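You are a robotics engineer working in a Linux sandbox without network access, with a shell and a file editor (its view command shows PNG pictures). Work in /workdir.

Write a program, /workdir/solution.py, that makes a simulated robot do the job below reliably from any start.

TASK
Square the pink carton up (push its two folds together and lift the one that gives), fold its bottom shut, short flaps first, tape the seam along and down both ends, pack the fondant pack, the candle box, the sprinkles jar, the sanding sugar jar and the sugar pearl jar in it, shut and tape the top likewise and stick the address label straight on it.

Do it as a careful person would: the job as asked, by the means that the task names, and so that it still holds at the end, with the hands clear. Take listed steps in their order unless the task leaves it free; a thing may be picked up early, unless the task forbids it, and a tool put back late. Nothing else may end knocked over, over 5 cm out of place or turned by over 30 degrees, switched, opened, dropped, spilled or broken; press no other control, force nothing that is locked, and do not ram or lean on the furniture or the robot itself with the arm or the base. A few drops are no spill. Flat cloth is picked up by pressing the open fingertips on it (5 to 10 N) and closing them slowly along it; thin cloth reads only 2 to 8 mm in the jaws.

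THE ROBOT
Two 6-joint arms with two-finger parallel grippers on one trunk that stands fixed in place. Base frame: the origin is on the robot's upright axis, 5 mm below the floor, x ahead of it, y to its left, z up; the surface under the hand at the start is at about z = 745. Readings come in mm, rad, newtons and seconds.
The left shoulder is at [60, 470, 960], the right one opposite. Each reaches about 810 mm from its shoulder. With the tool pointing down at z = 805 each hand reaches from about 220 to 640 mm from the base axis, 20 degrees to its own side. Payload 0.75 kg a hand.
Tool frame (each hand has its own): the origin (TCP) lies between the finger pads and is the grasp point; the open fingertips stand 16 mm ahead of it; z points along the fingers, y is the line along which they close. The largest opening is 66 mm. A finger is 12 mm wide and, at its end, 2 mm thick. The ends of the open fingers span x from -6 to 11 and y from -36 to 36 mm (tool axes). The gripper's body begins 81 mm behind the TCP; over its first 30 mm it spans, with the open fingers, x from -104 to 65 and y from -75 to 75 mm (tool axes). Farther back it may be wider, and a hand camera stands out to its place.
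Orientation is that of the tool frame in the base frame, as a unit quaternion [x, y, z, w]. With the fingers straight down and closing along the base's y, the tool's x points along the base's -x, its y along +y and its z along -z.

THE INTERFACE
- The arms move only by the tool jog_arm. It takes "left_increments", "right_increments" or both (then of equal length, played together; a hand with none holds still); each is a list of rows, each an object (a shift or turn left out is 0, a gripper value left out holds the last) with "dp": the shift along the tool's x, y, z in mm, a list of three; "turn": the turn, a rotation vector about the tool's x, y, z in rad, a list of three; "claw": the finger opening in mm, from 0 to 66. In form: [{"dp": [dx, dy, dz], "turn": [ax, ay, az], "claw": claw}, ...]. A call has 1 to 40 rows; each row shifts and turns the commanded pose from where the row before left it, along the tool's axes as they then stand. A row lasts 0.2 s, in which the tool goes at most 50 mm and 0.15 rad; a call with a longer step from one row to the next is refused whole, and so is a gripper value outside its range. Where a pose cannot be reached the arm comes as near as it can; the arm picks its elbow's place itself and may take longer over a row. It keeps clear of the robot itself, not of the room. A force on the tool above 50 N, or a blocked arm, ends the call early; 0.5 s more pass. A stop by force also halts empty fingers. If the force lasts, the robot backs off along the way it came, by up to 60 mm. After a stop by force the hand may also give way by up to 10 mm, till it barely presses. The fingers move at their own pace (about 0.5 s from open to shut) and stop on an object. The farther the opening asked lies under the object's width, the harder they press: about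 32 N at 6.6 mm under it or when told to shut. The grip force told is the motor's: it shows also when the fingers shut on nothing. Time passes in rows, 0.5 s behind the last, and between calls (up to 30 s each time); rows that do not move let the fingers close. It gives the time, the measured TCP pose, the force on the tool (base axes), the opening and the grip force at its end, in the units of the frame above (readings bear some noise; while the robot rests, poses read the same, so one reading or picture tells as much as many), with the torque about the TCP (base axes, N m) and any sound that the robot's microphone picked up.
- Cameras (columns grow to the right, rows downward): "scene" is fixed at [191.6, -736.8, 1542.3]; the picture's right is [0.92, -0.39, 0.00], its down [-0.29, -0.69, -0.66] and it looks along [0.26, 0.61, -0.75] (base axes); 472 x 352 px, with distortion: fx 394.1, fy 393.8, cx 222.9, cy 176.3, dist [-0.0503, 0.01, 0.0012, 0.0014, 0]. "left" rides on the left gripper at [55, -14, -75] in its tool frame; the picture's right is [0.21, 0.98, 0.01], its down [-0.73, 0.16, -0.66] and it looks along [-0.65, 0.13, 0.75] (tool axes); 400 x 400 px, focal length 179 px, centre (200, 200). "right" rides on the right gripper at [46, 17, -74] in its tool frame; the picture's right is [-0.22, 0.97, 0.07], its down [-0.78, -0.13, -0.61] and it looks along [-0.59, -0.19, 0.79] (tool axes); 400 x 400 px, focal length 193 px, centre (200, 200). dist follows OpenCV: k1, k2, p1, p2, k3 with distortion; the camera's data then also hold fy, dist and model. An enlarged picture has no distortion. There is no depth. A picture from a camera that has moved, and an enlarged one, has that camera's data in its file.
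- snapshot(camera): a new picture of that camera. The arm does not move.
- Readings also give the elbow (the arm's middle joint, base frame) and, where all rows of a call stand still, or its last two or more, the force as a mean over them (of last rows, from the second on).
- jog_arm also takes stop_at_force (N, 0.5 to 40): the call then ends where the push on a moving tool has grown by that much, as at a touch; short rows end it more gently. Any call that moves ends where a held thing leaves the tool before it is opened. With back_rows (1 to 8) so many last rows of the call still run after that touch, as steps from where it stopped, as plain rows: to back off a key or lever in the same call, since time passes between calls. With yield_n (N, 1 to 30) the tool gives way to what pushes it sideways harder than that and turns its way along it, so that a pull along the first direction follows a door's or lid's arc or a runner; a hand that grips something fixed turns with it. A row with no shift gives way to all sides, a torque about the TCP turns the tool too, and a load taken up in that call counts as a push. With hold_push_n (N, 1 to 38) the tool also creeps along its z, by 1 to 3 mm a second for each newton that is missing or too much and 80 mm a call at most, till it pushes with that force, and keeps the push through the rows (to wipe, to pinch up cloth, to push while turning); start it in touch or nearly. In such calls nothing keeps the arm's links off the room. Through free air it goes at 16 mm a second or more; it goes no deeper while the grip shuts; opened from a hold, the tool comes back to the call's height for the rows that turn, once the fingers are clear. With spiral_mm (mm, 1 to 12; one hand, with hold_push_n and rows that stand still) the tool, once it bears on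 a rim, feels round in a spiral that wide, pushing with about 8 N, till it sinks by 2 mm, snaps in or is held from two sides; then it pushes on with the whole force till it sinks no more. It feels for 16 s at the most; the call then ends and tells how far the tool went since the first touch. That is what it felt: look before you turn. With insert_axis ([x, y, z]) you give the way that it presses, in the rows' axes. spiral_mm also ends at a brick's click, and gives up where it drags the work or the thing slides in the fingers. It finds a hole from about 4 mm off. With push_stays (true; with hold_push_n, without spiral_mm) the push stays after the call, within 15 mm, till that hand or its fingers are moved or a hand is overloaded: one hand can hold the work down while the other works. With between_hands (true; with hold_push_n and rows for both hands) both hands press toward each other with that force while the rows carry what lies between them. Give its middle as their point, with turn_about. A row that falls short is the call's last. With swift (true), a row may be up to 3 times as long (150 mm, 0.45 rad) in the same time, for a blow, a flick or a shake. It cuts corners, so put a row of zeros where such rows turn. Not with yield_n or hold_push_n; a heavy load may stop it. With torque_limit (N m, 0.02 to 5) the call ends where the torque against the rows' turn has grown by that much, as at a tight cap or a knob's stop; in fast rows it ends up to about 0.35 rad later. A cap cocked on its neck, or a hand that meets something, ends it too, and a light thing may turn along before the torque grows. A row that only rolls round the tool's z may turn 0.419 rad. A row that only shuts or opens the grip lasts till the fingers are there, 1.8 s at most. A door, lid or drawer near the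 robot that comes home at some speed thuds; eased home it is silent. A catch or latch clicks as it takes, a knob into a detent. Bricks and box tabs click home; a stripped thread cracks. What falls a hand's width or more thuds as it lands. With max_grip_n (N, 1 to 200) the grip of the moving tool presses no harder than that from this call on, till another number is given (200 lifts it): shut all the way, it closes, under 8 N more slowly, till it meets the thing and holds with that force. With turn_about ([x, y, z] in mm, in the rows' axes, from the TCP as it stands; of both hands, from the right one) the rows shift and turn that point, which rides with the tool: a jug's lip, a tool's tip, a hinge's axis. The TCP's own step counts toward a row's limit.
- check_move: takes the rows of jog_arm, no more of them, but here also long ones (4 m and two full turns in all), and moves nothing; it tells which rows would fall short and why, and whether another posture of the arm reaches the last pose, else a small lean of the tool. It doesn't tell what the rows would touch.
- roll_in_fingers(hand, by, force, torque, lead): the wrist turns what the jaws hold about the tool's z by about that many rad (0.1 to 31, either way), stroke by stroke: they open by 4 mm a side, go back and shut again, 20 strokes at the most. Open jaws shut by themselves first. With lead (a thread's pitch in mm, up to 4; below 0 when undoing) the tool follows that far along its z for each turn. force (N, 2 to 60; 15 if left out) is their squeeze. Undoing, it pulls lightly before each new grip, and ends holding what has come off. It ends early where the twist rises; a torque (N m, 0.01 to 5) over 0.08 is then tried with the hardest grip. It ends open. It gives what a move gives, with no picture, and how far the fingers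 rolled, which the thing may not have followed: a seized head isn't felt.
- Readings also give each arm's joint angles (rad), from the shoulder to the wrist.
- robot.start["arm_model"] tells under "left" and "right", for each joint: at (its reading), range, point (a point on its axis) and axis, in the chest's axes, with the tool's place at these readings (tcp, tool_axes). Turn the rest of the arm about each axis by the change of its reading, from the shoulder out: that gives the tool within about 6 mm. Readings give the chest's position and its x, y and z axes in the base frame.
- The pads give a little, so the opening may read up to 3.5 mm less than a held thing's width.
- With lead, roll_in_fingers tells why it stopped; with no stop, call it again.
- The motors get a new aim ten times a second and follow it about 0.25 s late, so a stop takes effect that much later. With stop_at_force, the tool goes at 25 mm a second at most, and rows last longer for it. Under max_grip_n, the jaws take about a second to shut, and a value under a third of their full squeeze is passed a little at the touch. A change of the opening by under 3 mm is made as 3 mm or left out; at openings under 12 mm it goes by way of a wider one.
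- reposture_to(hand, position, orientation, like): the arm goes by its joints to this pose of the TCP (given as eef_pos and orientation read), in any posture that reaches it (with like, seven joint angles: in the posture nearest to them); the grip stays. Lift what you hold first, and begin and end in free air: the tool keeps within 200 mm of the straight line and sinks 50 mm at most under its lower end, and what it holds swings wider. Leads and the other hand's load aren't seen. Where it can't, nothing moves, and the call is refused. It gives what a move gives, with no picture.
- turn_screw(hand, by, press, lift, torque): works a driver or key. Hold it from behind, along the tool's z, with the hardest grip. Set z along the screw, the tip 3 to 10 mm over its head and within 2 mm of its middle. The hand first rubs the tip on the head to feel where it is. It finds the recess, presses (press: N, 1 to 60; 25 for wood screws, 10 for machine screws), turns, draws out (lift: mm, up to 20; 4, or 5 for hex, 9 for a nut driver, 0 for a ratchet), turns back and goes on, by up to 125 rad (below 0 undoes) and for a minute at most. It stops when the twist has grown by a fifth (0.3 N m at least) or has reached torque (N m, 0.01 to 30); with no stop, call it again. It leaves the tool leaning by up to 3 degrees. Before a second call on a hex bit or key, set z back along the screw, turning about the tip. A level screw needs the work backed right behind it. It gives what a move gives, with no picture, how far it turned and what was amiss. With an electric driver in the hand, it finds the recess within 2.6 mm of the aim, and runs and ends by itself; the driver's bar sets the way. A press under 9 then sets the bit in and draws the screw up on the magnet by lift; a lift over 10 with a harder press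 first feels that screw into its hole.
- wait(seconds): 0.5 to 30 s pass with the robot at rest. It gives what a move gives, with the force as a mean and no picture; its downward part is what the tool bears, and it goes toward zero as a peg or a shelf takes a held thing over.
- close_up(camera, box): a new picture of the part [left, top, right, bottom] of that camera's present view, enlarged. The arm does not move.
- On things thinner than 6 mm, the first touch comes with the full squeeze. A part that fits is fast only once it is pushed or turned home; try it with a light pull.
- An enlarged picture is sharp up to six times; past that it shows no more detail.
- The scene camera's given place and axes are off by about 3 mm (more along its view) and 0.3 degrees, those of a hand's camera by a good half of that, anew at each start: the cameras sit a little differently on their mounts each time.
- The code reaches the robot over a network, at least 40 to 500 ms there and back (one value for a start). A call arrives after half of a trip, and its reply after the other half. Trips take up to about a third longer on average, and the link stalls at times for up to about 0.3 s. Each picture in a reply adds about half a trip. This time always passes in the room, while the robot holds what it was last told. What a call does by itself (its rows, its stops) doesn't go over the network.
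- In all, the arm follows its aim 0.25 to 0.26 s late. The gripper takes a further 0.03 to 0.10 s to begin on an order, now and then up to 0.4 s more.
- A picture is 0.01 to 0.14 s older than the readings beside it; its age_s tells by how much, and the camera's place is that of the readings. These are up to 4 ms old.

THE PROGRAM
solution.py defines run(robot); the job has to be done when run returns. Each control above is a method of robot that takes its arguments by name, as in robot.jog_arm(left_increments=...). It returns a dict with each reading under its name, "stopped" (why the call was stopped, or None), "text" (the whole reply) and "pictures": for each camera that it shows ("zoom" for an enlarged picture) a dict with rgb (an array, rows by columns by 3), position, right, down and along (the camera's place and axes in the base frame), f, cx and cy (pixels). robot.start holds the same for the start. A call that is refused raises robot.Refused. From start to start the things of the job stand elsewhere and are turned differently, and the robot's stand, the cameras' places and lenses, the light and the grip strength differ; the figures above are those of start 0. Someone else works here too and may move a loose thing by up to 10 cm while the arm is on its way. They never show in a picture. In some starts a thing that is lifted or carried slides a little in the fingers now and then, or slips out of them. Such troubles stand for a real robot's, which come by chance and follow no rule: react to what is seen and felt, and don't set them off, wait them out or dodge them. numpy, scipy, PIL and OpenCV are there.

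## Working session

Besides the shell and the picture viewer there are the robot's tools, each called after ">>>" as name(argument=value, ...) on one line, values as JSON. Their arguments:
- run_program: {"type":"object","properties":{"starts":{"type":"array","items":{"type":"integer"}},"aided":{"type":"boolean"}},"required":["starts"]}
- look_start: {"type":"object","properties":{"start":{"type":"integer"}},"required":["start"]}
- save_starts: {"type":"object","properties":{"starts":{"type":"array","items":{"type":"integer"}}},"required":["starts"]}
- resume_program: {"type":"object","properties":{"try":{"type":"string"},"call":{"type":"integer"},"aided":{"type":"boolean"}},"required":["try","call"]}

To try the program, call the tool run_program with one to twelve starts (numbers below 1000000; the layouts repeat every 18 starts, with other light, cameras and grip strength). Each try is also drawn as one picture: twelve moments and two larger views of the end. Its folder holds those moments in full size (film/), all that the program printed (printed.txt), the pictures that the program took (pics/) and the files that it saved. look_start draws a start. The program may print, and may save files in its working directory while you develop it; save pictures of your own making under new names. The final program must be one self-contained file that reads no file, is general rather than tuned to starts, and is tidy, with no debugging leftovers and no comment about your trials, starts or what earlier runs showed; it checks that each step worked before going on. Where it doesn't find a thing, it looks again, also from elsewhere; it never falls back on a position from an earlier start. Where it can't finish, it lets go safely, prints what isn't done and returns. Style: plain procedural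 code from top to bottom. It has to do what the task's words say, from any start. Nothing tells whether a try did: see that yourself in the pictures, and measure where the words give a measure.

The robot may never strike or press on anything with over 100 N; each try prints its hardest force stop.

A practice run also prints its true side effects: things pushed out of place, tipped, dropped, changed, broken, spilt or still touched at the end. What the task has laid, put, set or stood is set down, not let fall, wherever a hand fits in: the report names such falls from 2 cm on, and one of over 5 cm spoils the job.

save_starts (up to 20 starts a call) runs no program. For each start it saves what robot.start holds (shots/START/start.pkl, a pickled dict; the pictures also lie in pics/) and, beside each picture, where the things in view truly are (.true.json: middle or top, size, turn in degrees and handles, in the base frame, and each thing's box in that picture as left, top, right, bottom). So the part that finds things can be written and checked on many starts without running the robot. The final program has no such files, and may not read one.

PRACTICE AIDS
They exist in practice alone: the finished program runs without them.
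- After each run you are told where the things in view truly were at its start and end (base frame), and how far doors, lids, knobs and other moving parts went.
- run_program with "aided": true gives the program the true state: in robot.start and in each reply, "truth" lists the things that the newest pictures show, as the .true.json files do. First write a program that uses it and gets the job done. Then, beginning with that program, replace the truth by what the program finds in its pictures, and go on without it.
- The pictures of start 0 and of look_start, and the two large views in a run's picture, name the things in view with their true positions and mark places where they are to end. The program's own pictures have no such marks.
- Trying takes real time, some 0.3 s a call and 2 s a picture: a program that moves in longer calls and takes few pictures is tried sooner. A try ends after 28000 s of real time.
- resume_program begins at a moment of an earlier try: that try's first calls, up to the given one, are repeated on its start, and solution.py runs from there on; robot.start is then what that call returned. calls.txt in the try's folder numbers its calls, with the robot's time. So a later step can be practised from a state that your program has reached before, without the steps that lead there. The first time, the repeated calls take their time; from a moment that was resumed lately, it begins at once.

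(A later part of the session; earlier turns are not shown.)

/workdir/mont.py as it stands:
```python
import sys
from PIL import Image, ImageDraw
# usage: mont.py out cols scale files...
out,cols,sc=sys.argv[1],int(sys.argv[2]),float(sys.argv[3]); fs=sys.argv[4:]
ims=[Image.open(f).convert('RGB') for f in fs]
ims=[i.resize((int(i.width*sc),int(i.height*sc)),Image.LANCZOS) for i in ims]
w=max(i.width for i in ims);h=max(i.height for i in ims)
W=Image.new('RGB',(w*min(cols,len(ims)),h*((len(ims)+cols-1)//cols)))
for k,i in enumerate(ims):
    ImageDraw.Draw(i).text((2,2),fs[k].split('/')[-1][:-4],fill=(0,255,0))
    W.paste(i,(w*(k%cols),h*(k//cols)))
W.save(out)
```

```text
truly, at the start (base frame, mm): pink carton middle [432.0, -75.0, 740.0], turned -91.0 degrees; fondant pack middle [306.0, 216.0, 754.0], turned 5.0 degrees; pink carton inside top [387.0, -74.0, 817.0], turned -91.0 degrees; candle box middle [445.0, 245.0, 751.0], turned 86.0 degrees; sprinkles jar middle [333.0, 128.0, 772.0], turned -109.0 degrees; sanding sugar jar middle [458.0, 92.0, 772.0], turned 113.0 degrees; sugar pearl jar middle [368.0, 320.0, 772.0], turned 46.0 degrees; address label middle [582.0, 206.0, 813.0], turned -80.0 degrees; pink carton left bottom flap middle [348.0, -38.0, 747.0], turned to 0.0 degrees (shut 90.0, open 0.0); pink carton front bottom flap middle [343.0, -73.0, 740.0], turned to 0.0 degrees (shut 90.0, open 0.0); pink carton back bottom flap middle [339.0, -223.0, 749.0], turned to 0.0 degrees (shut 90.0, open 0.0); pink carton left wall middle [433.0, -40.0, 747.0], turned to 2.0 degrees (shut 90.0, open 0.0); pink carton back wall middle [428.0, -225.0, 749.0], turned to 178.0 degrees (shut 90.0, open 0.0); pink carton left top flap middle [518.0, -42.0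, 747.0], turned to 0.0 degrees (shut 90.0, open 0.0); pink carton front top flap middle [521.0, -78.0, 740.0], turned to 0.0 degrees (shut 90.0, open 0.0); label feeder middle [608.0, 210.0, 776.0], turned -80.0 degrees
truly, at the end (base frame, mm): pink carton middle [432.0, -75.0, 740.0], turned -91.0 degrees; fondant pack middle [306.0, 216.0, 754.0], turned 5.0 degrees; pink carton inside top [387.0, -74.0, 817.0], turned -91.0 degrees; candle box middle [445.0, 245.0, 751.0], turned 86.0 degrees; sprinkles jar middle [333.0, 128.0, 772.0], turned -109.0 degrees; sanding sugar jar middle [458.0, 92.0, 772.0], turned 113.0 degrees; sugar pearl jar middle [368.0, 320.0, 772.0], turned 46.0 degrees; address label middle [582.0, 206.0, 813.0], turned -80.0 degrees; pink carton left bottom flap middle [348.0, -38.0, 747.0], turned to 0.0 degrees (shut 90.0, open 0.0); pink carton front bottom flap middle [343.0, -73.0, 740.0], turned to 0.0 degrees (shut 90.0, open 0.0); pink carton left wall middle [433.0, -40.0, 747.0], turned to 2.0 degrees (shut 90.0, open 0.0); pink carton back bottom flap middle [339.0, -223.0, 749.0], turned to 0.0 degrees (shut 90.0, open 0.0); pink carton right wall middle [427.0, -261.0, 743.0], turned to 2.0 degrees (shut 90.0, open 0.0); pink carton back wall middle [428.0, -225.0, 749.0], turned to 178.0 degrees (shut 90.0, open 0.0); pink carton left top flap middle [518.0, -42.0, 747.0], turned to 0.0 degrees (shut 90.0, open 0.0); pink carton right top flap middle [512.0, -263.0, 743.0], turned to -0.0 degrees (shut 90.0, open 0.0)
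truly, parts that move: pink carton left bottom flap turns from 90 (shut) to 0 (open) degrees: 0 at the start, 0 to 0 on the way, 0 at the end; pink carton front bottom flap turns from 90 (shut) to 0 (open) degrees: 0 at the start, 0 to 0 on the way, 0 at the end; pink carton back bottom flap turns from 90 (shut) to 0 (open) degrees: 0 at the start, 0 to 0 on the way, 0 at the end; pink carton left wall turns from 90 (shut) to 0 (open) degrees: 2 at the start, 2 to 2 on the way, 2 at the end; pink carton back wall turns from 90 (shut) to 0 (open) degrees: 178 at the start, 178 to 178 on the way, 178 at the end; pink carton left top flap turns from 90 (shut) to 0 (open) degrees: 0 at the start, 0 to 0 on the way, 0 at the end; pink carton front top flap turns from 90 (shut) to 0 (open) degrees: 0 at the start, 0 to 0 on the way, 0 at the end; pink carton back top flap turns from 90 (shut) to 0 (open) degrees: 0 at the start, 0 to 0 on the way, 0 at the end

start 7: the program ran to its end; ended at 53 s after 34 calls; force stops 0; side effects: none; picture: runs/070_start7/film.png
truly, at the start (base frame, mm): pink carton middle [411.0, -173.0, 744.0], turned -92.0 degrees; fondant pack middle [413.0, 122.0, 758.0], turned -153.0 degrees; pink carton inside top [367.0, -172.0, 820.0], turned -92.0 degrees; candle box middle [309.0, 223.0, 754.0], turned 11.0 degrees; sprinkles jar middle [503.0, 12.0, 779.0], turned -62.0 degrees; sanding sugar jar middle [394.0, 273.0, 779.0], turned 174.0 degrees; sugar pearl jar middle [382.0, 28.0, 779.0], turned -52.0 degrees; address label middle [533.0, 121.0, 817.0], turned -92.0 degrees; pink carton left wall middle [412.0, -138.0, 750.0], turned to 2.0 degrees (shut 90.0, open 0.0); pink carton left bottom flap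 middle [327.0, -135.0, 750.0], turned to 0.0 degrees (shut 90.0, open 0.0); pink carton front bottom flap middle [322.0, -170.0, 744.0], turned to 0.0 degrees (shut 90.0, open 0.0); pink carton left top flap middle [497.0, -141.0, 750.0], turned to 0.0 degrees (shut 90.0, open 0.0); pink carton front top flap middle [500.0, -176.0, 744.0], turned to 0.0 degrees (shut 90.0, open 0.0); pink carton back wall middle [406.0, -323.0, 753.0], turned to 178.0 degrees (shut 90.0, open 0.0); pink carton back bottom flap middle [317.0, -320.0, 753.0], turned to 0.0 degrees (shut 90.0, open 0.0); pink carton back top flap middle [495.0, -326.0, 753.0], turned to 0.0 degrees (shut 90.0, open 0.0)
truly, at the end (base frame, mm): pink carton middle [411.0, -173.0, 744.0], turned -92.0 degrees; fondant pack middle [413.0, 122.0, 758.0], turned -153.0 degrees; pink carton inside top [367.0, -172.0, 820.0], turned -92.0 degrees; candle box middle [309.0, 223.0, 754.0], turned 11.0 degrees; sprinkles jar middle [503.0, 12.0, 779.0], turned -62.0 degrees; sanding sugar jar middle [394.0, 273.0, 779.0], turned 174.0 degrees; sugar pearl jar middle [382.0, 28.0, 779.0], turned -52.0 degrees; address label middle [533.0, 121.0, 817.0], turned -92.0 degrees; pink carton back bottom flap middle [317.0, -320.0, 753.0], turned to 0.0 degrees (shut 90.0, open 0.0); pink carton right wall middle [405.0, -358.0, 746.0], turned to 2.0 degrees (shut 90.0, open 0.0); blue tape gun middle [414.0, -555.0, 771.0], turned -5.0 degrees; pink carton back wall middle [406.0, -323.0, 753.0], turned to 178.0 degrees (shut 90.0, open 0.0); pink carton left bottom flap middle [327.0, -135.0, 750.0], turned to 0.0 degrees (shut 90.0, open 0.0); pink carton right top flap middle [490.0, -361.0, 746.0], turned to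 -0.0 degrees (shut 90.0, open 0.0); pink carton back top flap middle [495.0, -326.0, 753.0], turned to 0.0 degrees (shut 90.0, open 0.0); pink carton front bottom flap middle [322.0, -170.0, 744.0], turned to 0.0 degrees (shut 90.0, open 0.0)
truly, parts that move: pink carton left wall turns from 90 (shut) to 0 (open) degrees: 2 at the start, 2 to 2 on the way, 2 at the end; pink carton left bottom flap turns from 90 (shut) to 0 (open) degrees: 0 at the start, 0 to 0 on the way, 0 at the end; pink carton front bottom flap turns from 90 (shut) to 0 (open) degrees: 0 at the start, 0 to 0 on the way, 0 at the end; pink carton left top flap turns from 90 (shut) to 0 (open) degrees: 0 at the start, 0 to 0 on the way, 0 at the end; pink carton front top flap turns from 90 (shut) to 0 (open) degrees: 0 at the start, 0 to 0 on the way, 0 at the end; pink carton back wall turns from 90 (shut) to 0 (open) degrees: 178 at the start, 178 to 178 on the way, 178 at the end; pink carton back bottom flap turns from 90 (shut) to 0 (open) degrees: 0 at the start, 0 to 0 on the way, 0 at the end; pink carton back top flap turns from 90 (shut) to 0 (open) degrees: 0 at the start, 0 to 0 on the way, 0 at the end

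start 8: the program ran to its end; ended at 62 s after 34 calls; force stops 0; side effects: none; picture: runs/070_start8/film.png
truly, at the start (base frame, mm): pink carton middle [528.0, -277.0, 745.0], turned -98.0 degrees; fondant pack middle [339.0, -40.0, 760.0], turned -94.0 degrees; pink carton inside top [484.0, -271.0, 821.0], turned -98.0 degrees; candle box middle [327.0, 94.0, 755.0], turned 73.0 degrees; sprinkles jar middle [426.0, 39.0, 780.0], turned 176.0 degrees; sanding sugar jar middle [406.0, -61.0, 780.0], turned -87.0 degrees; sugar pearl jar middle [475.0, 134.0, 780.0], turned 33.0 degrees; address label middle [574.0, -16.0, 818.0], turned -116.0 degrees; pink carton left bottom flap middle [448.0, -231.0, 751.0], turned to 0.0 degrees (shut 90.0, open 0.0); pink carton front bottom flap middle [440.0, -265.0, 745.0], turned to 0.0 degrees (shut 90.0, open 0.0); pink carton back bottom flap middle [419.0, -413.0, 754.0], turned to 0.0 degrees (shut 90.0, open 0.0); pink carton left wall middle [533.0, -242.0, 751.0], turned to 2.0 degrees (shut 90.0, open 0.0); pink carton back wall middle [507.0, -426.0, 754.0], turned to 178.0 degrees (shut 90.0, open 0.0); pink carton left top flap middle [617.0, -254.0, 751.0], turned to 0.0 degrees (shut 90.0, open 0.0); pink carton front top flap middle [616.0, -289.0, 745.0], turned to 0.0 degrees (shut 90.0, open 0.0); pink carton back top flap middle [595.0, -438.0, 754.0], turned to 0.0 degrees (shut 90.0, open 0.0)
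truly, at the end (base frame, mm): pink carton middle [528.0, -277.0, 745.0], turned -98.0 degrees; fondant pack middle [339.0, -40.0, 760.0], turned -94.0 degrees; pink carton inside top [484.0, -271.0, 821.0], turned -98.0 degrees; candle box middle [327.0, 94.0, 755.0], turned 73.0 degrees; sprinkles jar middle [426.0, 39.0, 780.0], turned 176.0 degrees; sanding sugar jar middle [406.0, -61.0, 780.0], turned -87.0 degrees; sugar pearl jar middle [475.0, 134.0, 780.0], turned 33.0 degrees; address label middle [574.0, -16.0, 818.0], turned -116.0 degrees; pink carton back bottom flap middle [419.0, -413.0, 754.0], turned to 0.0 degrees (shut 90.0, open 0.0); pink carton back wall middle [507.0, -426.0, 754.0], turned to 178.0 degrees (shut 90.0, open 0.0); pink carton front bottom flap middle [440.0, -265.0, 745.0], turned to 0.0 degrees (shut 90.0, open 0.0); pink carton left bottom flap middle [448.0, -231.0, 751.0], turned to 0.0 degrees (shut 90.0, open 0.0); blue tape gun middle [494.0, -673.0, 772.0], turned -40.0 degrees; pink carton back top flap middle [595.0, -438.0, 754.0], turned to 0.0 degrees (shut 90.0, open 0.0); label feeder middle [597.0, -27.0, 780.0], turned -116.0 degrees; pink carton left wall middle [533.0, -242.0, 751.0], turned to 2.0 degrees (shut 90.0, open 0.0)
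truly, parts that move: pink carton left bottom flap turns from 90 (shut) to 0 (open) degrees: 0 at the start, 0 to 0 on the way, 0 at the end; pink carton front bottom flap turns from 90 (shut) to 0 (open) degrees: 0 at the start, 0 to 0 on the way, 0 at the end; pink carton back bottom flap turns from 90 (shut) to 0 (open) degrees: 0 at the start, 0 to 0 on the way, 0 at the end; pink carton left wall turns from 90 (shut) to 0 (open) degrees: 2 at the start, 2 to 2 on the way, 2 at the end; pink carton back wall turns from 90 (shut) to 0 (open) degrees: 178 at the start, 178 to 178 on the way, 178 at the end; pink carton left top flap turns from 90 (shut) to 0 (open) degrees: 0 at the start, 0 to 0 on the way, 0 at the end; pink carton front top flap turns from 90 (shut) to 0 (open) degrees: 0 at the start, 0 to 0 on the way, 0 at the end; pink carton back top flap turns from 90 (shut) to 0 (open) degrees: 0 at the start, 0 to 0 on the way, 0 at the end

start 9: the program ran to its end; ended at 52 s after 34 calls; force stops 0; side effects: none; picture: runs/070_start9/film.png
truly, at the start (base frame, mm): pink carton middle [425.0, -63.0, 740.0], turned -88.0 degrees; fondant pack middle [375.0, 172.0, 755.0], turned -84.0 degrees; pink carton inside top [380.0, -64.0, 817.0], turned -88.0 degrees; candle box middle [498.0, 151.0, 751.0], turned 51.0 degrees; sprinkles jar middle [570.0, 39.0, 773.0], turned 97.0 degrees; sanding sugar jar middle [391.0, 341.0, 773.0], turned 51.0 degrees; sugar pearl jar middle [522.0, 279.0, 773.0], turned 36.0 degrees; address label middle [623.0, 199.0, 814.0], turned -99.0 degrees; pink carton left bottom flap middle [339.0, -31.0, 747.0], turned to 0.0 degrees (shut 90.0, open 0.0); pink carton front bottom flap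 middle [336.0, -66.0, 740.0], turned to 0.0 degrees (shut 90.0, open 0.0); pink carton back bottom flap middle [341.0, -216.0, 750.0], turned to 0.0 degrees (shut 90.0, open 0.0); pink carton left wall middle [423.0, -28.0, 747.0], turned to 2.0 degrees (shut 90.0, open 0.0); pink carton back wall middle [430.0, -213.0, 750.0], turned to 178.0 degrees (shut 90.0, open 0.0); pink carton left top flap middle [508.0, -25.0, 747.0], turned to 0.0 degrees (shut 90.0, open 0.0); pink carton front top flap middle [513.0, -60.0, 740.0], turned to 0.0 degrees (shut 90.0, open 0.0); pink carton back top flap middle [519.0, -209.0, 750.0], turned to 0.0 degrees (shut 90.0, open 0.0)
truly, at the end (base frame, mm): pink carton middle [425.0, -63.0, 740.0], turned -88.0 degrees; fondant pack middle [375.0, 172.0, 755.0], turned -84.0 degrees; pink carton inside top [380.0, -64.0, 817.0], turned -88.0 degrees; candle box middle [498.0, 151.0, 751.0], turned 51.0 degrees; sprinkles jar middle [570.0, 39.0, 773.0], turned 97.0 degrees; sanding sugar jar middle [391.0, 341.0, 773.0], turned 51.0 degrees; sugar pearl jar middle [522.0, 279.0, 773.0], turned 36.0 degrees; address label middle [623.0, 199.0, 814.0], turned -99.0 degrees; pink carton left bottom flap middle [339.0, -31.0, 747.0], turned to 0.0 degrees (shut 90.0, open 0.0); pink carton front bottom flap middle [336.0, -66.0, 740.0], turned to 0.0 degrees (shut 90.0, open 0.0); pink carton left wall middle [423.0, -28.0, 747.0], turned to 2.0 degrees (shut 90.0, open 0.0); pink carton right bottom flap middle [346.0, -251.0, 743.0], turned to -0.0 degrees (shut 90.0, open 0.0); pink carton back bottom flap middle [341.0, -216.0, 750.0], turned to 0.0 degrees (shut 90.0, open 0.0); pink carton right wall middle [431.0, -248.0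, 743.0], turned to 2.0 degrees (shut 90.0, open 0.0); pink carton left top flap middle [508.0, -25.0, 747.0], turned to 0.0 degrees (shut 90.0, open 0.0); pink carton back wall middle [430.0, -213.0, 750.0], turned to 178.0 degrees (shut 90.0, open 0.0)
truly, parts that move: pink carton left bottom flap turns from 90 (shut) to 0 (open) degrees: 0 at the start, 0 to 0 on the way, 0 at the end; pink carton front bottom flap turns from 90 (shut) to 0 (open) degrees: 0 at the start, 0 to 0 on the way, 0 at the end; pink carton back bottom flap turns from 90 (shut) to 0 (open) degrees: 0 at the start, 0 to 0 on the way, 0 at the end; pink carton left wall turns from 90 (shut) to 0 (open) degrees: 2 at the start, 2 to 2 on the way, 2 at the end; pink carton back wall turns from 90 (shut) to 0 (open) degrees: 178 at the start, 178 to 178 on the way, 178 at the end; pink carton left top flap turns from 90 (shut) to 0 (open) degrees: 0 at the start, 0 to 0 on the way, 0 at the end; pink carton front top flap turns from 90 (shut) to 0 (open) degrees: 0 at the start, 0 to 0 on the way, 0 at the end; pink carton back top flap turns from 90 (shut) to 0 (open) degrees: 0 at the start, 0 to 0 on the way, 0 at the end

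start 10: the program ran to its end; ended at 67 s after 34 calls; force stops 0; side effects: none; picture: runs/070_start10/film.png
truly, at the start (base frame, mm): pink carton middle [330.0, -201.0, 743.0], turned -78.0 degrees; fondant pack middle [323.0, 197.0, 757.0], turned 49.0 degrees; pink carton inside top [287.0, -211.0, 819.0], turned -78.0 degrees; candle box middle [306.0, 61.0, 753.0], turned -154.0 degrees; sprinkles jar middle [407.0, -33.0, 778.0], turned 4.0 degrees; sanding sugar jar middle [307.0, -49.0, 778.0], turned -102.0 degrees; sugar pearl jar middle [388.0, 42.0, 778.0], turned 39.0 degrees; address label middle [443.0, 152.0, 816.0], turned -95.0 degrees; pink carton back top flap middle [449.0, -329.0, 752.0], turned to 0.0 degrees (shut 90.0, open 0.0); pink carton right top flap middle [453.0, -364.0, 745.0], turned to -0.0 degrees (shut 90.0, open 0.0); label feeder middle [469.0, 150.0, 778.0], turned -95.0 degrees; pink carton back wall middle [362.0, -348.0, 752.0], turned to 178.0 degrees (shut 90.0, open 0.0); pink carton right wall middle [370.0, -382.0, 745.0], turned to 2.0 degrees (shut 90.0, open 0.0); pink carton back bottom flap middle [275.0, -367.0, 752.0], turned to 0.0 degrees (shut 90.0, open 0.0); pink carton right bottom flap middle [287.0, -400.0, 745.0], turned to -0.0 degrees (shut 90.0, open 0.0); leaflet middle [656.0, -181.0, 874.0], turned -81.0 degrees
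truly, at the end (base frame, mm): fondant pack middle [323.0, 197.0, 757.0], turned 49.0 degrees; pink carton inside top [287.0, -211.0, 819.0], turned -78.0 degrees; candle box middle [306.0, 61.0, 753.0], turned -154.0 degrees; sprinkles jar middle [407.0, -33.0, 778.0], turned 4.0 degrees; sanding sugar jar middle [307.0, -49.0, 778.0], turned -102.0 degrees; sugar pearl jar middle [388.0, 42.0, 778.0], turned 39.0 degrees; address label middle [443.0, 152.0, 816.0], turned -95.0 degrees; pink carton right bottom flap middle [287.0, -400.0, 745.0], turned to -0.0 degrees (shut 90.0, open 0.0); pink carton back bottom flap middle [275.0, -367.0, 752.0], turned to 0.0 degrees (shut 90.0, open 0.0); pink carton right wall middle [370.0, -382.0, 745.0], turned to 2.0 degrees (shut 90.0, open 0.0); pink carton back wall middle [362.0, -348.0, 752.0], turned to 178.0 degrees (shut 90.0, open 0.0); blue tape gun middle [390.0, -631.0, 770.0], turned 58.0 degrees; label feeder middle [469.0, 150.0, 778.0], turned -95.0 degrees; pink carton right top flap middle [453.0, -364.0, 745.0], turned to -0.0 degrees (shut 90.0, open 0.0); pink carton back top flap middle [449.0, -329.0, 752.0], turned to 0.0 degrees (shut 90.0, open 0.0); pink carton front bottom flap middle [243.0, -220.0, 743.0], turned to 0.0 degrees (shut 90.0, open 0.0)
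truly, parts that move: pink carton back top flap turns from 90 (shut) to 0 (open) degrees: 0 at the start, 0 to 0 on the way, 0 at the end; pink carton right top flap turns from 90 (shut) to 0 (open) degrees: -0 at the start, -0 to -0 on the way, -0 at the end; pink carton back wall turns from 90 (shut) to 0 (open) degrees: 178 at the start, 178 to 178 on the way, 178 at the end; pink carton right wall turns from 90 (shut) to 0 (open) degrees: 2 at the start, 2 to 2 on the way, 2 at the end; pink carton back bottom flap turns from 90 (shut) to 0 (open) degrees: 0 at the start, 0 to 0 on the way, 0 at the end; pink carton right bottom flap turns from 90 (shut) to 0 (open) degrees: -0 at the start, -0 to -0 on the way, -0 at the end; pink carton front bottom flap turns from 90 (shut) to 0 (open) degrees: 0 at the start, 0 to 0 on the way, 0 at the end; pink carton left wall turns from 90 (shut) to 0 (open) degrees: 2 at the start, 2 to 2 on the way, 2 at the end

start 11: the program ran to its end; ended at 52 s after 34 calls; force stops 0; side effects: none; picture: runs/070_start11/film.png
truly, at the start (base frame, mm): pink carton middle [394.0, -224.0, 737.0], turned -74.0 degrees; fondant pack middle [418.0, 166.0, 751.0], turned -23.0 degrees; pink carton inside top [351.0, -236.0, 813.0], turned -74.0 degrees; candle box middle [319.0, -23.0, 747.0], turned -115.0 degrees; sprinkles jar middle [515.0, -62.0, 767.0], turned 27.0 degrees; sanding sugar jar middle [628.0, -68.0, 767.0], turned 148.0 degrees; sugar pearl jar middle [419.0, -7.0, 767.0], turned 147.0 degrees; address label middle [549.0, 87.0, 810.0], turned -110.0 degrees; pink carton back wall middle [435.0, -368.0, 746.0], turned to 178.0 degrees (shut 90.0, open 0.0); pink carton back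 bottom flap middle [350.0, -393.0, 746.0], turned to 0.0 degrees (shut 90.0, open 0.0); pink carton right wall middle [445.0, -402.0, 739.0], turned to 2.0 degrees (shut 90.0, open 0.0); pink carton right bottom flap middle [363.0, -425.0, 739.0], turned to -0.0 degrees (shut 90.0, open 0.0); pink carton back top flap middle [521.0, -344.0, 746.0], turned to 0.0 degrees (shut 90.0, open 0.0); pink carton front bottom flap middle [308.0, -249.0, 737.0], turned to 0.0 degrees (shut 90.0, open 0.0); pink carton left wall middle [384.0, -190.0, 743.0], turned to 2.0 degrees (shut 90.0, open 0.0); label feeder middle [574.0, 78.0, 772.0], turned -110.0 degrees
truly, at the end (base frame, mm): pink carton middle [394.0, -224.0, 737.0], turned -74.0 degrees; fondant pack middle [418.0, 166.0, 751.0], turned -23.0 degrees; pink carton inside top [351.0, -236.0, 813.0], turned -74.0 degrees; candle box middle [319.0, -23.0, 747.0], turned -115.0 degrees; sprinkles jar middle [515.0, -62.0, 767.0], turned 27.0 degrees; sanding sugar jar middle [628.0, -68.0, 767.0], turned 148.0 degrees; sugar pearl jar middle [419.0, -7.0, 767.0], turned 147.0 degrees; address label middle [549.0, 87.0, 810.0], turned -110.0 degrees; pink carton back bottom flap middle [350.0, -393.0, 746.0], turned to 0.0 degrees (shut 90.0, open 0.0); pink carton right bottom flap middle [363.0, -425.0, 739.0], turned to -0.0 degrees (shut 90.0, open 0.0); pink carton back wall middle [435.0, -368.0, 746.0], turned to 178.0 degrees (shut 90.0, open 0.0); pink carton right wall middle [445.0, -402.0, 739.0], turned to 2.0 degrees (shut 90.0, open 0.0); pink carton front bottom flap middle [308.0, -249.0, 737.0], turned to 0.0 degrees (shut 90.0, open 0.0); pink carton left bottom flap middle [303.0, -214.0,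 743.0], turned to 0.0 degrees (shut 90.0, open 0.0); blue tape gun middle [472.0, -631.0, 764.0], turned -23.0 degrees; pink carton back top flap middle [521.0, -344.0, 746.0], turned to 0.0 degrees (shut 90.0, open 0.0)
truly, parts that move: pink carton back wall turns from 90 (shut) to 0 (open) degrees: 178 at the start, 178 to 178 on the way, 178 at the end; pink carton back bottom flap turns from 90 (shut) to 0 (open) degrees: 0 at the start, 0 to 0 on the way, 0 at the end; pink carton right wall turns from 90 (shut) to 0 (open) degrees: 2 at the start, 2 to 2 on the way, 2 at the end; pink carton right bottom flap turns from 90 (shut) to 0 (open) degrees: -0 at the start, -0 to -0 on the way, -0 at the end; pink carton back top flap turns from 90 (shut) to 0 (open) degrees: 0 at the start, 0 to 0 on the way, 0 at the end; pink carton front bottom flap turns from 90 (shut) to 0 (open) degrees: 0 at the start, 0 to 0 on the way, 0 at the end; pink carton left wall turns from 90 (shut) to 0 (open) degrees: 2 at the start, 2 to 2 on the way, 2 at the end; pink carton left bottom flap turns from 90 (shut) to 0 (open) degrees: 0 at the start, 0 to 0 on the way, 0 at the end
```

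```bash
cd /workdir; for d in runs/070_*; do echo $d $(cat $d/log.txt | cut -c1-150); done
```

```text
runs/070_start0 MARK 0 call 0 t 0.0 13:42:32 MARK tour call 34 t 56.5 13:43:05
runs/070_start1 MARK 0 call 0 t 0.0 13:42:46 MARK tour call 34 t 54.9 13:43:18
runs/070_start10 MARK 0 call 0 t 0.0 13:42:20 MARK tour call 34 t 64.7 13:42:59
runs/070_start11 MARK 0 call 0 t 0.0 13:42:32 MARK tour call 34 t 51.6 13:43:03
runs/070_start2 MARK 0 call 0 t 0.0 13:42:48 MARK tour call 34 t 52.9 13:43:19
runs/070_start3 MARK 0 call 0 t 0.0 13:42:33 MARK tour call 34 t 50.5 13:43:04
runs/070_start4 MARK 0 call 0 t 0.0 13:42:18 MARK tour call 34 t 62.0 13:42:55
runs/070_start5 MARK 0 call 0 t 0.0 13:42:33 MARK tour call 34 t 58.8 13:43:10
runs/070_start6 MARK 0 call 0 t 0.0 13:42:18 MARK tour call 34 t 53.4 13:43:01
runs/070_start7 MARK 0 call 0 t 0.0 13:42:19 MARK tour call 34 t 52.2 13:42:52
runs/070_start8 MARK 0 call 0 t 0.0 13:42:47 MARK tour call 34 t 60.4 13:43:22
runs/070_start9 MARK 0 call 0 t 0.0 13:42:47 MARK tour call 34 t 51.0 13:43:17
```

>>> run_program(starts=[12,13,14,15,16,17], aided=true)

```text
start 12: the program ran to its end; ended at 47 s after 34 calls; force stops 0; side effects: none; picture: runs/071_start12/film.png
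truly, at the start (base frame, mm): fondant pack middle [287.0, 55.0, 759.0], turned -98.0 degrees; pink carton inside top [417.0, -257.0, 821.0], turned 12.0 degrees; candle box middle [417.0, 138.0, 754.0], turned 78.0 degrees; sprinkles jar middle [345.0, 232.0, 776.0], turned -41.0 degrees; sanding sugar jar middle [465.0, 9.0, 776.0], turned -91.0 degrees; sugar pearl jar middle [488.0, 251.0, 776.0], turned 85.0 degrees; address label middle [573.0, 36.0, 817.0], turned -93.0 degrees; pink carton left wall middle [373.0, -221.0, 750.0], turned to 2.0 degrees (shut 90.0, open 0.0); pink carton left top flap middle [356.0, -138.0, 750.0], turned to 0.0 degrees (shut 90.0, open 0.0); pink carton left bottom flap middle [391.0, -304.0, 750.0], turned to 0.0 degrees (shut 90.0, open 0.0); pink carton front top flap middle [389.0, -127.0, 744.0], turned to 0.0 degrees (shut 90.0, open 0.0); pink carton front bottom flap middle [426.0, -301.0, 744.0], turned to 0.0 degrees (shut 90.0, open 0.0); label feeder middle [599.0, 35.0, 780.0], turned -93.0 degrees; pink carton back top flap middle [536.0, -96.0, 753.0], turned to 0.0 degrees (shut 90.0, open 0.0); pink carton back wall middle [554.0, -183.0, 753.0], turned to 178.0 degrees (shut 90.0, open 0.0); pink carton back bottom flap middle [572.0, -270.0, 753.0], turned to 0.0 degrees (shut 90.0, open 0.0)
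truly, at the end (base frame, mm): fondant pack middle [287.0, 55.0, 759.0], turned -98.0 degrees; pink carton inside top [417.0, -257.0, 821.0], turned 12.0 degrees; candle box middle [417.0, 138.0, 754.0], turned 78.0 degrees; sprinkles jar middle [345.0, 232.0, 776.0], turned -41.0 degrees; sanding sugar jar middle [465.0, 9.0, 776.0], turned -91.0 degrees; sugar pearl jar middle [488.0, 251.0, 776.0], turned 85.0 degrees; address label middle [573.0, 36.0, 817.0], turned -93.0 degrees; pink carton left bottom flap middle [391.0, -304.0, 750.0], turned to 0.0 degrees (shut 90.0, open 0.0); pink carton front bottom flap middle [426.0, -301.0, 744.0], turned to 0.0 degrees (shut 90.0, open 0.0); pink carton left top flap middle [356.0, -138.0, 750.0], turned to 0.0 degrees (shut 90.0, open 0.0); pink carton front top flap middle [389.0, -127.0, 744.0], turned to 0.0 degrees (shut 90.0, open 0.0); pink carton left wall middle [373.0, -221.0, 750.0], turned to 2.0 degrees (shut 90.0, open 0.0); label feeder middle [599.0, 35.0, 780.0], turned -93.0 degrees; pink carton back top flap middle [536.0, -96.0, 753.0], turned to 0.0 degrees (shut 90.0, open 0.0)
truly, parts that move: pink carton left wall turns from 90 (shut) to 0 (open) degrees: 2 at the start, 2 to 2 on the way, 2 at the end; pink carton left top flap turns from 90 (shut) to 0 (open) degrees: 0 at the start, 0 to 0 on the way, 0 at the end; pink carton left bottom flap turns from 90 (shut) to 0 (open) degrees: 0 at the start, 0 to 0 on the way, 0 at the end; pink carton front top flap turns from 90 (shut) to 0 (open) degrees: 0 at the start, 0 to 0 on the way, 0 at the end; pink carton front bottom flap turns from 90 (shut) to 0 (open) degrees: 0 at the start, 0 to 0 on the way, 0 at the end; pink carton back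 top flap turns from 90 (shut) to 0 (open) degrees: 0 at the start, 0 to 0 on the way, 0 at the end; pink carton back wall turns from 90 (shut) to 0 (open) degrees: 178 at the start, 178 to 178 on the way, 178 at the end; pink carton back bottom flap turns from 90 (shut) to 0 (open) degrees: 0 at the start, 0 to 0 on the way, 0 at the end

start 13: the program ran to its end; ended at 52 s after 34 calls; force stops 0; side effects: none; picture: runs/071_start13/film.png
truly, at the start (base frame, mm): fondant pack middle [323.0, 158.0, 751.0], turned 14.0 degrees; pink carton inside top [478.0, -229.0, 813.0], turned -85.0 degrees; candle box middle [331.0, -73.0, 748.0], turned 103.0 degrees; sprinkles jar middle [430.0, -16.0, 772.0], turned -144.0 degrees; sanding sugar jar middle [472.0, 183.0, 772.0], turned 99.0 degrees; sugar pearl jar middle [385.0, 69.0, 772.0], turned -135.0 degrees; address label middle [540.0, 48.0, 810.0], turned -82.0 degrees; pink carton left bottom flap middle [435.0, -197.0, 743.0], turned to 0.0 degrees (shut 90.0, open 0.0); pink carton front bottom flap middle [434.0, -233.0, 737.0], turned to 0.0 degrees (shut 90.0, open 0.0); pink carton back bottom flap middle [446.0, -382.0, 746.0], turned to 0.0 degrees (shut 90.0, open 0.0); pink carton left wall middle [520.0, -190.0, 743.0], turned to 2.0 degrees (shut 90.0, open 0.0); label feeder middle [566.0, 52.0, 772.0], turned -82.0 degrees; pink carton right bottom flap middle [453.0, -417.0, 739.0], turned to -0.0 degrees (shut 90.0, open 0.0); pink carton back wall middle [535.0, -375.0, 746.0], turned to 178.0 degrees (shut 90.0, open 0.0); pink carton right wall middle [538.0, -410.0, 739.0], turned to 2.0 degrees (shut 90.0, open 0.0); pink carton left top flap middle [604.0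, -183.0, 743.0], turned to 0.0 degrees (shut 90.0, open 0.0)
truly, at the end (base frame, mm): pink carton middle [523.0, -225.0, 737.0], turned -85.0 degrees; fondant pack middle [323.0, 158.0, 751.0], turned 14.0 degrees; pink carton inside top [478.0, -229.0, 813.0], turned -85.0 degrees; candle box middle [331.0, -73.0, 748.0], turned 103.0 degrees; sprinkles jar middle [430.0, -16.0, 772.0], turned -144.0 degrees; sanding sugar jar middle [472.0, 183.0, 772.0], turned 99.0 degrees; sugar pearl jar middle [385.0, 69.0, 772.0], turned -135.0 degrees; address label middle [540.0, 48.0, 810.0], turned -82.0 degrees; pink carton back bottom flap middle [446.0, -382.0, 746.0], turned to 0.0 degrees (shut 90.0, open 0.0); pink carton right bottom flap middle [453.0, -417.0, 739.0], turned to -0.0 degrees (shut 90.0, open 0.0); label feeder middle [566.0, 52.0, 772.0], turned -82.0 degrees; pink carton back wall middle [535.0, -375.0, 746.0], turned to 178.0 degrees (shut 90.0, open 0.0); pink carton right wall middle [538.0, -410.0, 739.0], turned to 2.0 degrees (shut 90.0, open 0.0); pink carton front bottom flap middle [434.0, -233.0, 737.0], turned to 0.0 degrees (shut 90.0, open 0.0); pink carton left bottom flap middle [435.0, -197.0, 743.0], turned to 0.0 degrees (shut 90.0, open 0.0)
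truly, parts that move: pink carton left bottom flap turns from 90 (shut) to 0 (open) degrees: 0 at the start, 0 to 0 on the way, 0 at the end; pink carton front bottom flap turns from 90 (shut) to 0 (open) degrees: 0 at the start, 0 to 0 on the way, 0 at the end; pink carton back bottom flap turns from 90 (shut) to 0 (open) degrees: 0 at the start, 0 to 0 on the way, 0 at the end; pink carton left wall turns from 90 (shut) to 0 (open) degrees: 2 at the start, 2 to 2 on the way, 2 at the end; pink carton right bottom flap turns from 90 (shut) to 0 (open) degrees: -0 at the start, -0 to -0 on the way, -0 at the end; pink carton back wall turns from 90 (shut) to 0 (open) degrees: 178 at the start, 178 to 178 on the way, 178 at the end; pink carton right wall turns from 90 (shut) to 0 (open) degrees: 2 at the start, 2 to 2 on the way, 2 at the end; pink carton left top flap turns from 90 (shut) to 0 (open) degrees: 0 at the start, 0 to 0 on the way, 0 at the end

start 14: the program ran to its end; ended at 48 s after 34 calls; force stops 0; side effects: none; picture: runs/071_start14/film.png
truly, at the start (base frame, mm): fondant pack middle [280.0, 221.0, 746.0], turned -92.0 degrees; pink carton inside top [429.0, -98.0, 809.0], turned -79.0 degrees; candle box middle [330.0, 49.0, 742.0], turned -164.0 degrees; sprinkles jar middle [558.0, 77.0, 764.0], turned 86.0 degrees; sanding sugar jar middle [363.0, 173.0, 764.0], turned -157.0 degrees; sugar pearl jar middle [389.0, 277.0, 764.0], turned -97.0 degrees; address label middle [533.0, 176.0, 806.0], turned -84.0 degrees; pink carton left bottom flap middle [383.0, -71.0, 739.0], turned to 0.0 degrees (shut 90.0, open 0.0); pink carton front bottom flap middle [385.0, -106.0, 732.0], turned to 0.0 degrees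 (shut 90.0, open 0.0); pink carton left wall middle [466.0, -56.0, 739.0], turned to 2.0 degrees (shut 90.0, open 0.0); pink carton back bottom flap middle [413.0, -254.0, 742.0], turned to 0.0 degrees (shut 90.0, open 0.0); pink carton back wall middle [500.0, -237.0, 742.0], turned to 178.0 degrees (shut 90.0, open 0.0); pink carton right bottom flap middle [423.0, -288.0, 735.0], turned to -0.0 degrees (shut 90.0, open 0.0); pink carton left top flap middle [550.0, -40.0, 739.0], turned to 0.0 degrees (shut 90.0, open 0.0); pink carton front top flap middle [560.0, -74.0, 732.0], turned to 0.0 degrees (shut 90.0, open 0.0); pink carton right wall middle [507.0, -272.0, 735.0], turned to 2.0 degrees (shut 90.0, open 0.0)
truly, at the end (base frame, mm): pink carton middle [473.0, -90.0, 732.0], turned -79.0 degrees; fondant pack middle [280.0, 221.0, 746.0], turned -92.0 degrees; pink carton inside top [429.0, -98.0, 809.0], turned -79.0 degrees; candle box middle [330.0, 49.0, 742.0], turned -164.0 degrees; sprinkles jar middle [558.0, 77.0, 764.0], turned 86.0 degrees; sanding sugar jar middle [363.0, 173.0, 764.0], turned -157.0 degrees; sugar pearl jar middle [389.0, 277.0, 764.0], turned -97.0 degrees; address label middle [533.0, 176.0, 806.0], turned -84.0 degrees; pink carton left bottom flap middle [383.0, -71.0, 739.0], turned to 0.0 degrees (shut 90.0, open 0.0); pink carton front bottom flap middle [385.0, -106.0, 732.0], turned to 0.0 degrees (shut 90.0, open 0.0); pink carton right bottom flap middle [423.0, -288.0, 735.0], turned to -0.0 degrees (shut 90.0, open 0.0); pink carton left wall middle [466.0, -56.0, 739.0], turned to 2.0 degrees (shut 90.0, open 0.0); pink carton back bottom flap middle [413.0, -254.0, 742.0], turned to 0.0 degrees (shut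 90.0, open 0.0); blue tape gun middle [523.0, -525.0, 760.0], turned 12.0 degrees; label feeder middle [558.0, 179.0, 768.0], turned -84.0 degrees; pink carton left top flap middle [550.0, -40.0, 739.0], turned to 0.0 degrees (shut 90.0, open 0.0)
truly, parts that move: pink carton left bottom flap turns from 90 (shut) to 0 (open) degrees: 0 at the start, 0 to 0 on the way, 0 at the end; pink carton front bottom flap turns from 90 (shut) to 0 (open) degrees: 0 at the start, 0 to 0 on the way, 0 at the end; pink carton left wall turns from 90 (shut) to 0 (open) degrees: 2 at the start, 2 to 2 on the way, 2 at the end; pink carton back bottom flap turns from 90 (shut) to 0 (open) degrees: 0 at the start, 0 to 0 on the way, 0 at the end; pink carton back wall turns from 90 (shut) to 0 (open) degrees: 178 at the start, 178 to 178 on the way, 178 at the end; pink carton right bottom flap turns from 90 (shut) to 0 (open) degrees: -0 at the start, -0 to -0 on the way, -0 at the end; pink carton left top flap turns from 90 (shut) to 0 (open) degrees: 0 at the start, 0 to 0 on the way, 0 at the end; pink carton front top flap turns from 90 (shut) to 0 (open) degrees: 0 at the start, 0 to 0 on the way, 0 at the end

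start 15: the program ran to its end; ended at 49 s after 34 calls; force stops 0; side effects: none; picture: runs/071_start15/film.png
truly, at the start (base frame, mm): fondant pack middle [389.0, 227.0, 749.0], turned 123.0 degrees; pink carton inside top [442.0, -212.0, 811.0], turned -107.0 degrees; candle box middle [366.0, 110.0, 744.0], turned 145.0 degrees; sprinkles jar middle [599.0, 181.0, 768.0], turned -33.0 degrees; sanding sugar jar middle [572.0, -87.0, 768.0], turned 169.0 degrees; sugar pearl jar middle [514.0, -95.0, 768.0], turned -19.0 degrees; address label middle [595.0, 52.0, 807.0], turned -94.0 degrees; label feeder middle [621.0, 50.0, 770.0], turned -94.0 degrees; pink carton left bottom flap middle [413.0, -166.0, 741.0], turned to 0.0 degrees (shut 90.0, open 0.0); pink carton front bottom flap middle [400.0, -199.0, 734.0], turned to 0.0 degrees (shut 90.0, open 0.0); pink carton back bottom flap middle [356.0, -342.0, 743.0], turned to 0.0 degrees (shut 90.0, open 0.0); pink carton left wall middle [495.0, -191.0, 741.0], turned to 2.0 degrees (shut 90.0, open 0.0); pink carton back wall middle [441.0, -368.0, 743.0], turned to 178.0 degrees (shut 90.0, open 0.0); pink carton left top flap middle [576.0, -216.0, 741.0], turned to 0.0 degrees (shut 90.0, open 0.0); pink carton front top flap middle [570.0, -250.0, 734.0], turned to 0.0 degrees (shut 90.0, open 0.0); pink carton back top flap middle [526.0, -394.0, 743.0], turned to 0.0 degrees (shut 90.0, open 0.0)
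truly, at the end (base frame, mm): fondant pack middle [389.0, 227.0, 749.0], turned 123.0 degrees; pink carton inside top [442.0, -212.0, 811.0], turned -107.0 degrees; candle box middle [366.0, 110.0, 744.0], turned 145.0 degrees; sprinkles jar middle [599.0, 181.0, 768.0], turned -33.0 degrees; sanding sugar jar middle [572.0, -87.0, 768.0], turned 169.0 degrees; sugar pearl jar middle [514.0, -95.0, 768.0], turned -19.0 degrees; address label middle [595.0, 52.0, 807.0], turned -94.0 degrees; pink carton right bottom flap middle [350.0, -377.0, 737.0], turned to -0.0 degrees (shut 90.0, open 0.0); pink carton back bottom flap middle [356.0, -342.0, 743.0], turned to 0.0 degrees (shut 90.0, open 0.0); pink carton right wall middle [431.0, -402.0, 737.0], turned to 2.0 degrees (shut 90.0, open 0.0); pink carton back wall middle [441.0, -368.0, 743.0], turned to 178.0 degrees (shut 90.0, open 0.0); blue tape gun middle [472.0, -618.0, 761.0], turned 24.0 degrees; pink carton back top flap middle [526.0, -394.0, 743.0], turned to 0.0 degrees (shut 90.0, open 0.0); pink carton front bottom flap middle [400.0, -199.0, 734.0], turned to 0.0 degrees (shut 90.0, open 0.0); pink carton left bottom flap middle [413.0, -166.0, 741.0], turned to 0.0 degrees (shut 90.0, open 0.0)
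truly, parts that move: pink carton left bottom flap turns from 90 (shut) to 0 (open) degrees: 0 at the start, 0 to 0 on the way, 0 at the end; pink carton front bottom flap turns from 90 (shut) to 0 (open) degrees: 0 at the start, 0 to 0 on the way, 0 at the end; pink carton back bottom flap turns from 90 (shut) to 0 (open) degrees: 0 at the start, 0 to 0 on the way, 0 at the end; pink carton left wall turns from 90 (shut) to 0 (open) degrees: 2 at the start, 2 to 2 on the way, 2 at the end; pink carton back wall turns from 90 (shut) to 0 (open) degrees: 178 at the start, 178 to 178 on the way, 178 at the end; pink carton left top flap turns from 90 (shut) to 0 (open) degrees: 0 at the start, 0 to 0 on the way, 0 at the end; pink carton front top flap turns from 90 (shut) to 0 (open) degrees: 0 at the start, 0 to 0 on the way, 0 at the end; pink carton back top flap turns from 90 (shut) to 0 (open) degrees: 0 at the start, 0 to 0 on the way, 0 at the end

start 16: the program ran to its end; ended at 54 s after 34 calls; force stops 0; side effects: none; picture: runs/071_start16/film.png
truly, at the start (base frame, mm): pink carton middle [411.0, -195.0, 749.0], turned -95.0 degrees; fondant pack middle [431.0, 40.0, 764.0], turned -167.0 degrees; pink carton inside top [367.0, -191.0, 826.0], turned -95.0 degrees; candle box middle [553.0, 25.0, 759.0], turned 20.0 degrees; sprinkles jar middle [324.0, 0.0, 781.0], turned 46.0 degrees; sanding sugar jar middle [340.0, 153.0, 781.0], turned -125.0 degrees; sugar pearl jar middle [424.0, 273.0, 781.0], turned -120.0 degrees; address label middle [548.0, 162.0, 822.0], turned -95.0 degrees; pink carton left bottom flap middle [330.0, -152.0, 755.0], turned to 0.0 degrees (shut 90.0, open 0.0); pink carton left wall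 middle [414.0, -160.0, 755.0], turned to 2.0 degrees (shut 90.0, open 0.0); pink carton front bottom flap middle [323.0, -187.0, 749.0], turned to 0.0 degrees (shut 90.0, open 0.0); pink carton left top flap middle [499.0, -167.0, 755.0], turned to 0.0 degrees (shut 90.0, open 0.0); pink carton front top flap middle [500.0, -203.0, 749.0], turned to 0.0 degrees (shut 90.0, open 0.0); pink carton back bottom flap middle [309.0, -336.0, 758.0], turned to 0.0 degrees (shut 90.0, open 0.0); pink carton back wall middle [398.0, -344.0, 758.0], turned to 178.0 degrees (shut 90.0, open 0.0); label feeder middle [574.0, 160.0, 785.0], turned -95.0 degrees
truly, at the end (base frame, mm): pink carton middle [411.0, -195.0, 749.0], turned -95.0 degrees; fondant pack middle [431.0, 40.0, 764.0], turned -167.0 degrees; pink carton inside top [367.0, -191.0, 826.0], turned -95.0 degrees; candle box middle [553.0, 25.0, 759.0], turned 20.0 degrees; sprinkles jar middle [324.0, 0.0, 781.0], turned 46.0 degrees; sanding sugar jar middle [340.0, 153.0, 781.0], turned -125.0 degrees; sugar pearl jar middle [424.0, 273.0, 781.0], turned -120.0 degrees; address label middle [548.0, 162.0, 822.0], turned -95.0 degrees; pink carton right bottom flap middle [310.0, -371.0, 751.0], turned to -0.0 degrees (shut 90.0, open 0.0); pink carton back bottom flap middle [309.0, -336.0, 758.0], turned to 0.0 degrees (shut 90.0, open 0.0); pink carton right wall middle [395.0, -379.0, 751.0], turned to 2.0 degrees (shut 90.0, open 0.0); pink carton back wall middle [398.0, -344.0, 758.0], turned to 178.0 degrees (shut 90.0, open 0.0); pink carton right top flap middle [479.0, -387.0, 751.0], turned to -0.0 degrees (shut 90.0, open 0.0); pink carton back top flap middle [486.0, -352.0, 758.0], turned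 to 0.0 degrees (shut 90.0, open 0.0); pink carton left bottom flap middle [330.0, -152.0, 755.0], turned to 0.0 degrees (shut 90.0, open 0.0); pink carton front bottom flap middle [323.0, -187.0, 749.0], turned to 0.0 degrees (shut 90.0, open 0.0)
truly, parts that move: pink carton left bottom flap turns from 90 (shut) to 0 (open) degrees: 0 at the start, 0 to 0 on the way, 0 at the end; pink carton left wall turns from 90 (shut) to 0 (open) degrees: 2 at the start, 2 to 2 on the way, 2 at the end; pink carton front bottom flap turns from 90 (shut) to 0 (open) degrees: 0 at the start, 0 to 0 on the way, 0 at the end; pink carton left top flap turns from 90 (shut) to 0 (open) degrees: 0 at the start, 0 to 0 on the way, 0 at the end; pink carton front top flap turns from 90 (shut) to 0 (open) degrees: 0 at the start, 0 to 0 on the way, 0 at the end; pink carton back bottom flap turns from 90 (shut) to 0 (open) degrees: 0 at the start, 0 to 0 on the way, 0 at the end; pink carton back wall turns from 90 (shut) to 0 (open) degrees: 178 at the start, 178 to 178 on the way, 178 at the end; pink carton right bottom flap turns from 90 (shut) to 0 (open) degrees: -0 at the start, -0 to -0 on the way, -0 at the end

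start 17: the program ran to its end; ended at 57 s after 34 calls; force stops 0; side effects: none; picture: runs/071_start17/film.png
truly, at the start (base frame, mm): pink carton middle [375.0, -167.0, 735.0], turned -69.0 degrees; fondant pack middle [277.0, 55.0, 749.0], turned -88.0 degrees; pink carton inside top [333.0, -182.0, 812.0], turned -69.0 degrees; candle box middle [285.0, 232.0, 746.0], turned 36.0 degrees; sprinkles jar middle [388.0, 297.0, 767.0], turned -170.0 degrees; sanding sugar jar middle [401.0, 43.0, 767.0], turned 103.0 degrees; sugar pearl jar middle [505.0, 5.0, 767.0], turned -114.0 degrees; address label middle [545.0, 165.0, 808.0], turned -98.0 degrees; pink carton left bottom flap middle [283.0, -164.0, 742.0], turned to 0.0 degrees (shut 90.0, open 0.0); pink carton left wall middle [363.0, -134.0, 742.0], turned to 2.0 degrees (shut 90.0, open 0.0); pink carton front bottom flap middle [292.0, -198.0, 735.0], turned to 0.0 degrees (shut 90.0, open 0.0); label feeder middle [570.0, 161.0, 771.0], turned -98.0 degrees; pink carton left top flap middle [442.0, -104.0, 742.0], turned to 0.0 degrees (shut 90.0, open 0.0); pink carton front top flap middle [458.0, -135.0, 735.0], turned to 0.0 degrees (shut 90.0, open 0.0); pink carton back bottom flap middle [345.0, -338.0, 744.0], turned to 0.0 degrees (shut 90.0, open 0.0); pink carton back wall middle [428.0, -307.0, 744.0], turned to 178.0 degrees (shut 90.0, open 0.0)
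truly, at the end (base frame, mm): pink carton middle [375.0, -167.0, 735.0], turned -69.0 degrees; fondant pack middle [277.0, 55.0, 749.0], turned -88.0 degrees; pink carton inside top [333.0, -182.0, 812.0], turned -69.0 degrees; candle box middle [285.0, 232.0, 746.0], turned 36.0 degrees; sprinkles jar middle [388.0, 297.0, 767.0], turned -170.0 degrees; sanding sugar jar middle [401.0, 43.0, 767.0], turned 103.0 degrees; sugar pearl jar middle [505.0, 5.0, 767.0], turned -114.0 degrees; address label middle [545.0, 165.0, 808.0], turned -98.0 degrees; pink carton back bottom flap middle [345.0, -338.0, 744.0], turned to 0.0 degrees (shut 90.0, open 0.0); pink carton back wall middle [428.0, -307.0, 744.0], turned to 178.0 degrees (shut 90.0, open 0.0); blue tape gun middle [468.0, -559.0, 762.0], turned -28.0 degrees; pink carton left wall middle [363.0, -134.0, 742.0], turned to 2.0 degrees (shut 90.0, open 0.0); pink carton left bottom flap middle [283.0, -164.0, 742.0], turned to 0.0 degrees (shut 90.0, open 0.0); pink carton front bottom flap middle [292.0, -198.0, 735.0], turned to 0.0 degrees (shut 90.0, open 0.0); pink carton left top flap middle [442.0, -104.0, 742.0], turned to 0.0 degrees (shut 90.0, open 0.0); pink carton back top flap middle [511.0, -276.0, 744.0], turned to 0.0 degrees (shut 90.0, open 0.0)
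truly, parts that move: pink carton left bottom flap turns from 90 (shut) to 0 (open) degrees: 0 at the start, 0 to 0 on the way, 0 at the end; pink carton left wall turns from 90 (shut) to 0 (open) degrees: 2 at the start, 2 to 2 on the way, 2 at the end; pink carton front bottom flap turns from 90 (shut) to 0 (open) degrees: 0 at the start, 0 to 0 on the way, 0 at the end; pink carton left top flap turns from 90 (shut) to 0 (open) degrees: 0 at the start, 0 to 0 on the way, 0 at the end; pink carton front top flap turns from 90 (shut) to 0 (open) degrees: 0 at the start, 0 to 0 on the way, 0 at the end; pink carton back bottom flap turns from 90 (shut) to 0 (open) degrees: 0 at the start, 0 to 0 on the way, 0 at the end; pink carton back wall turns from 90 (shut) to 0 (open) degrees: 178 at the start, 178 to 178 on the way, 178 at the end; pink carton back top flap turns from 90 (shut) to 0 (open) degrees: 0 at the start, 0 to 0 on the way, 0 at the end
```

```bash
cd /workdir && python3 mont.py tmp/a.png 6 0.75 runs/070_start4/p0*.png
```

```text
(no output)
```

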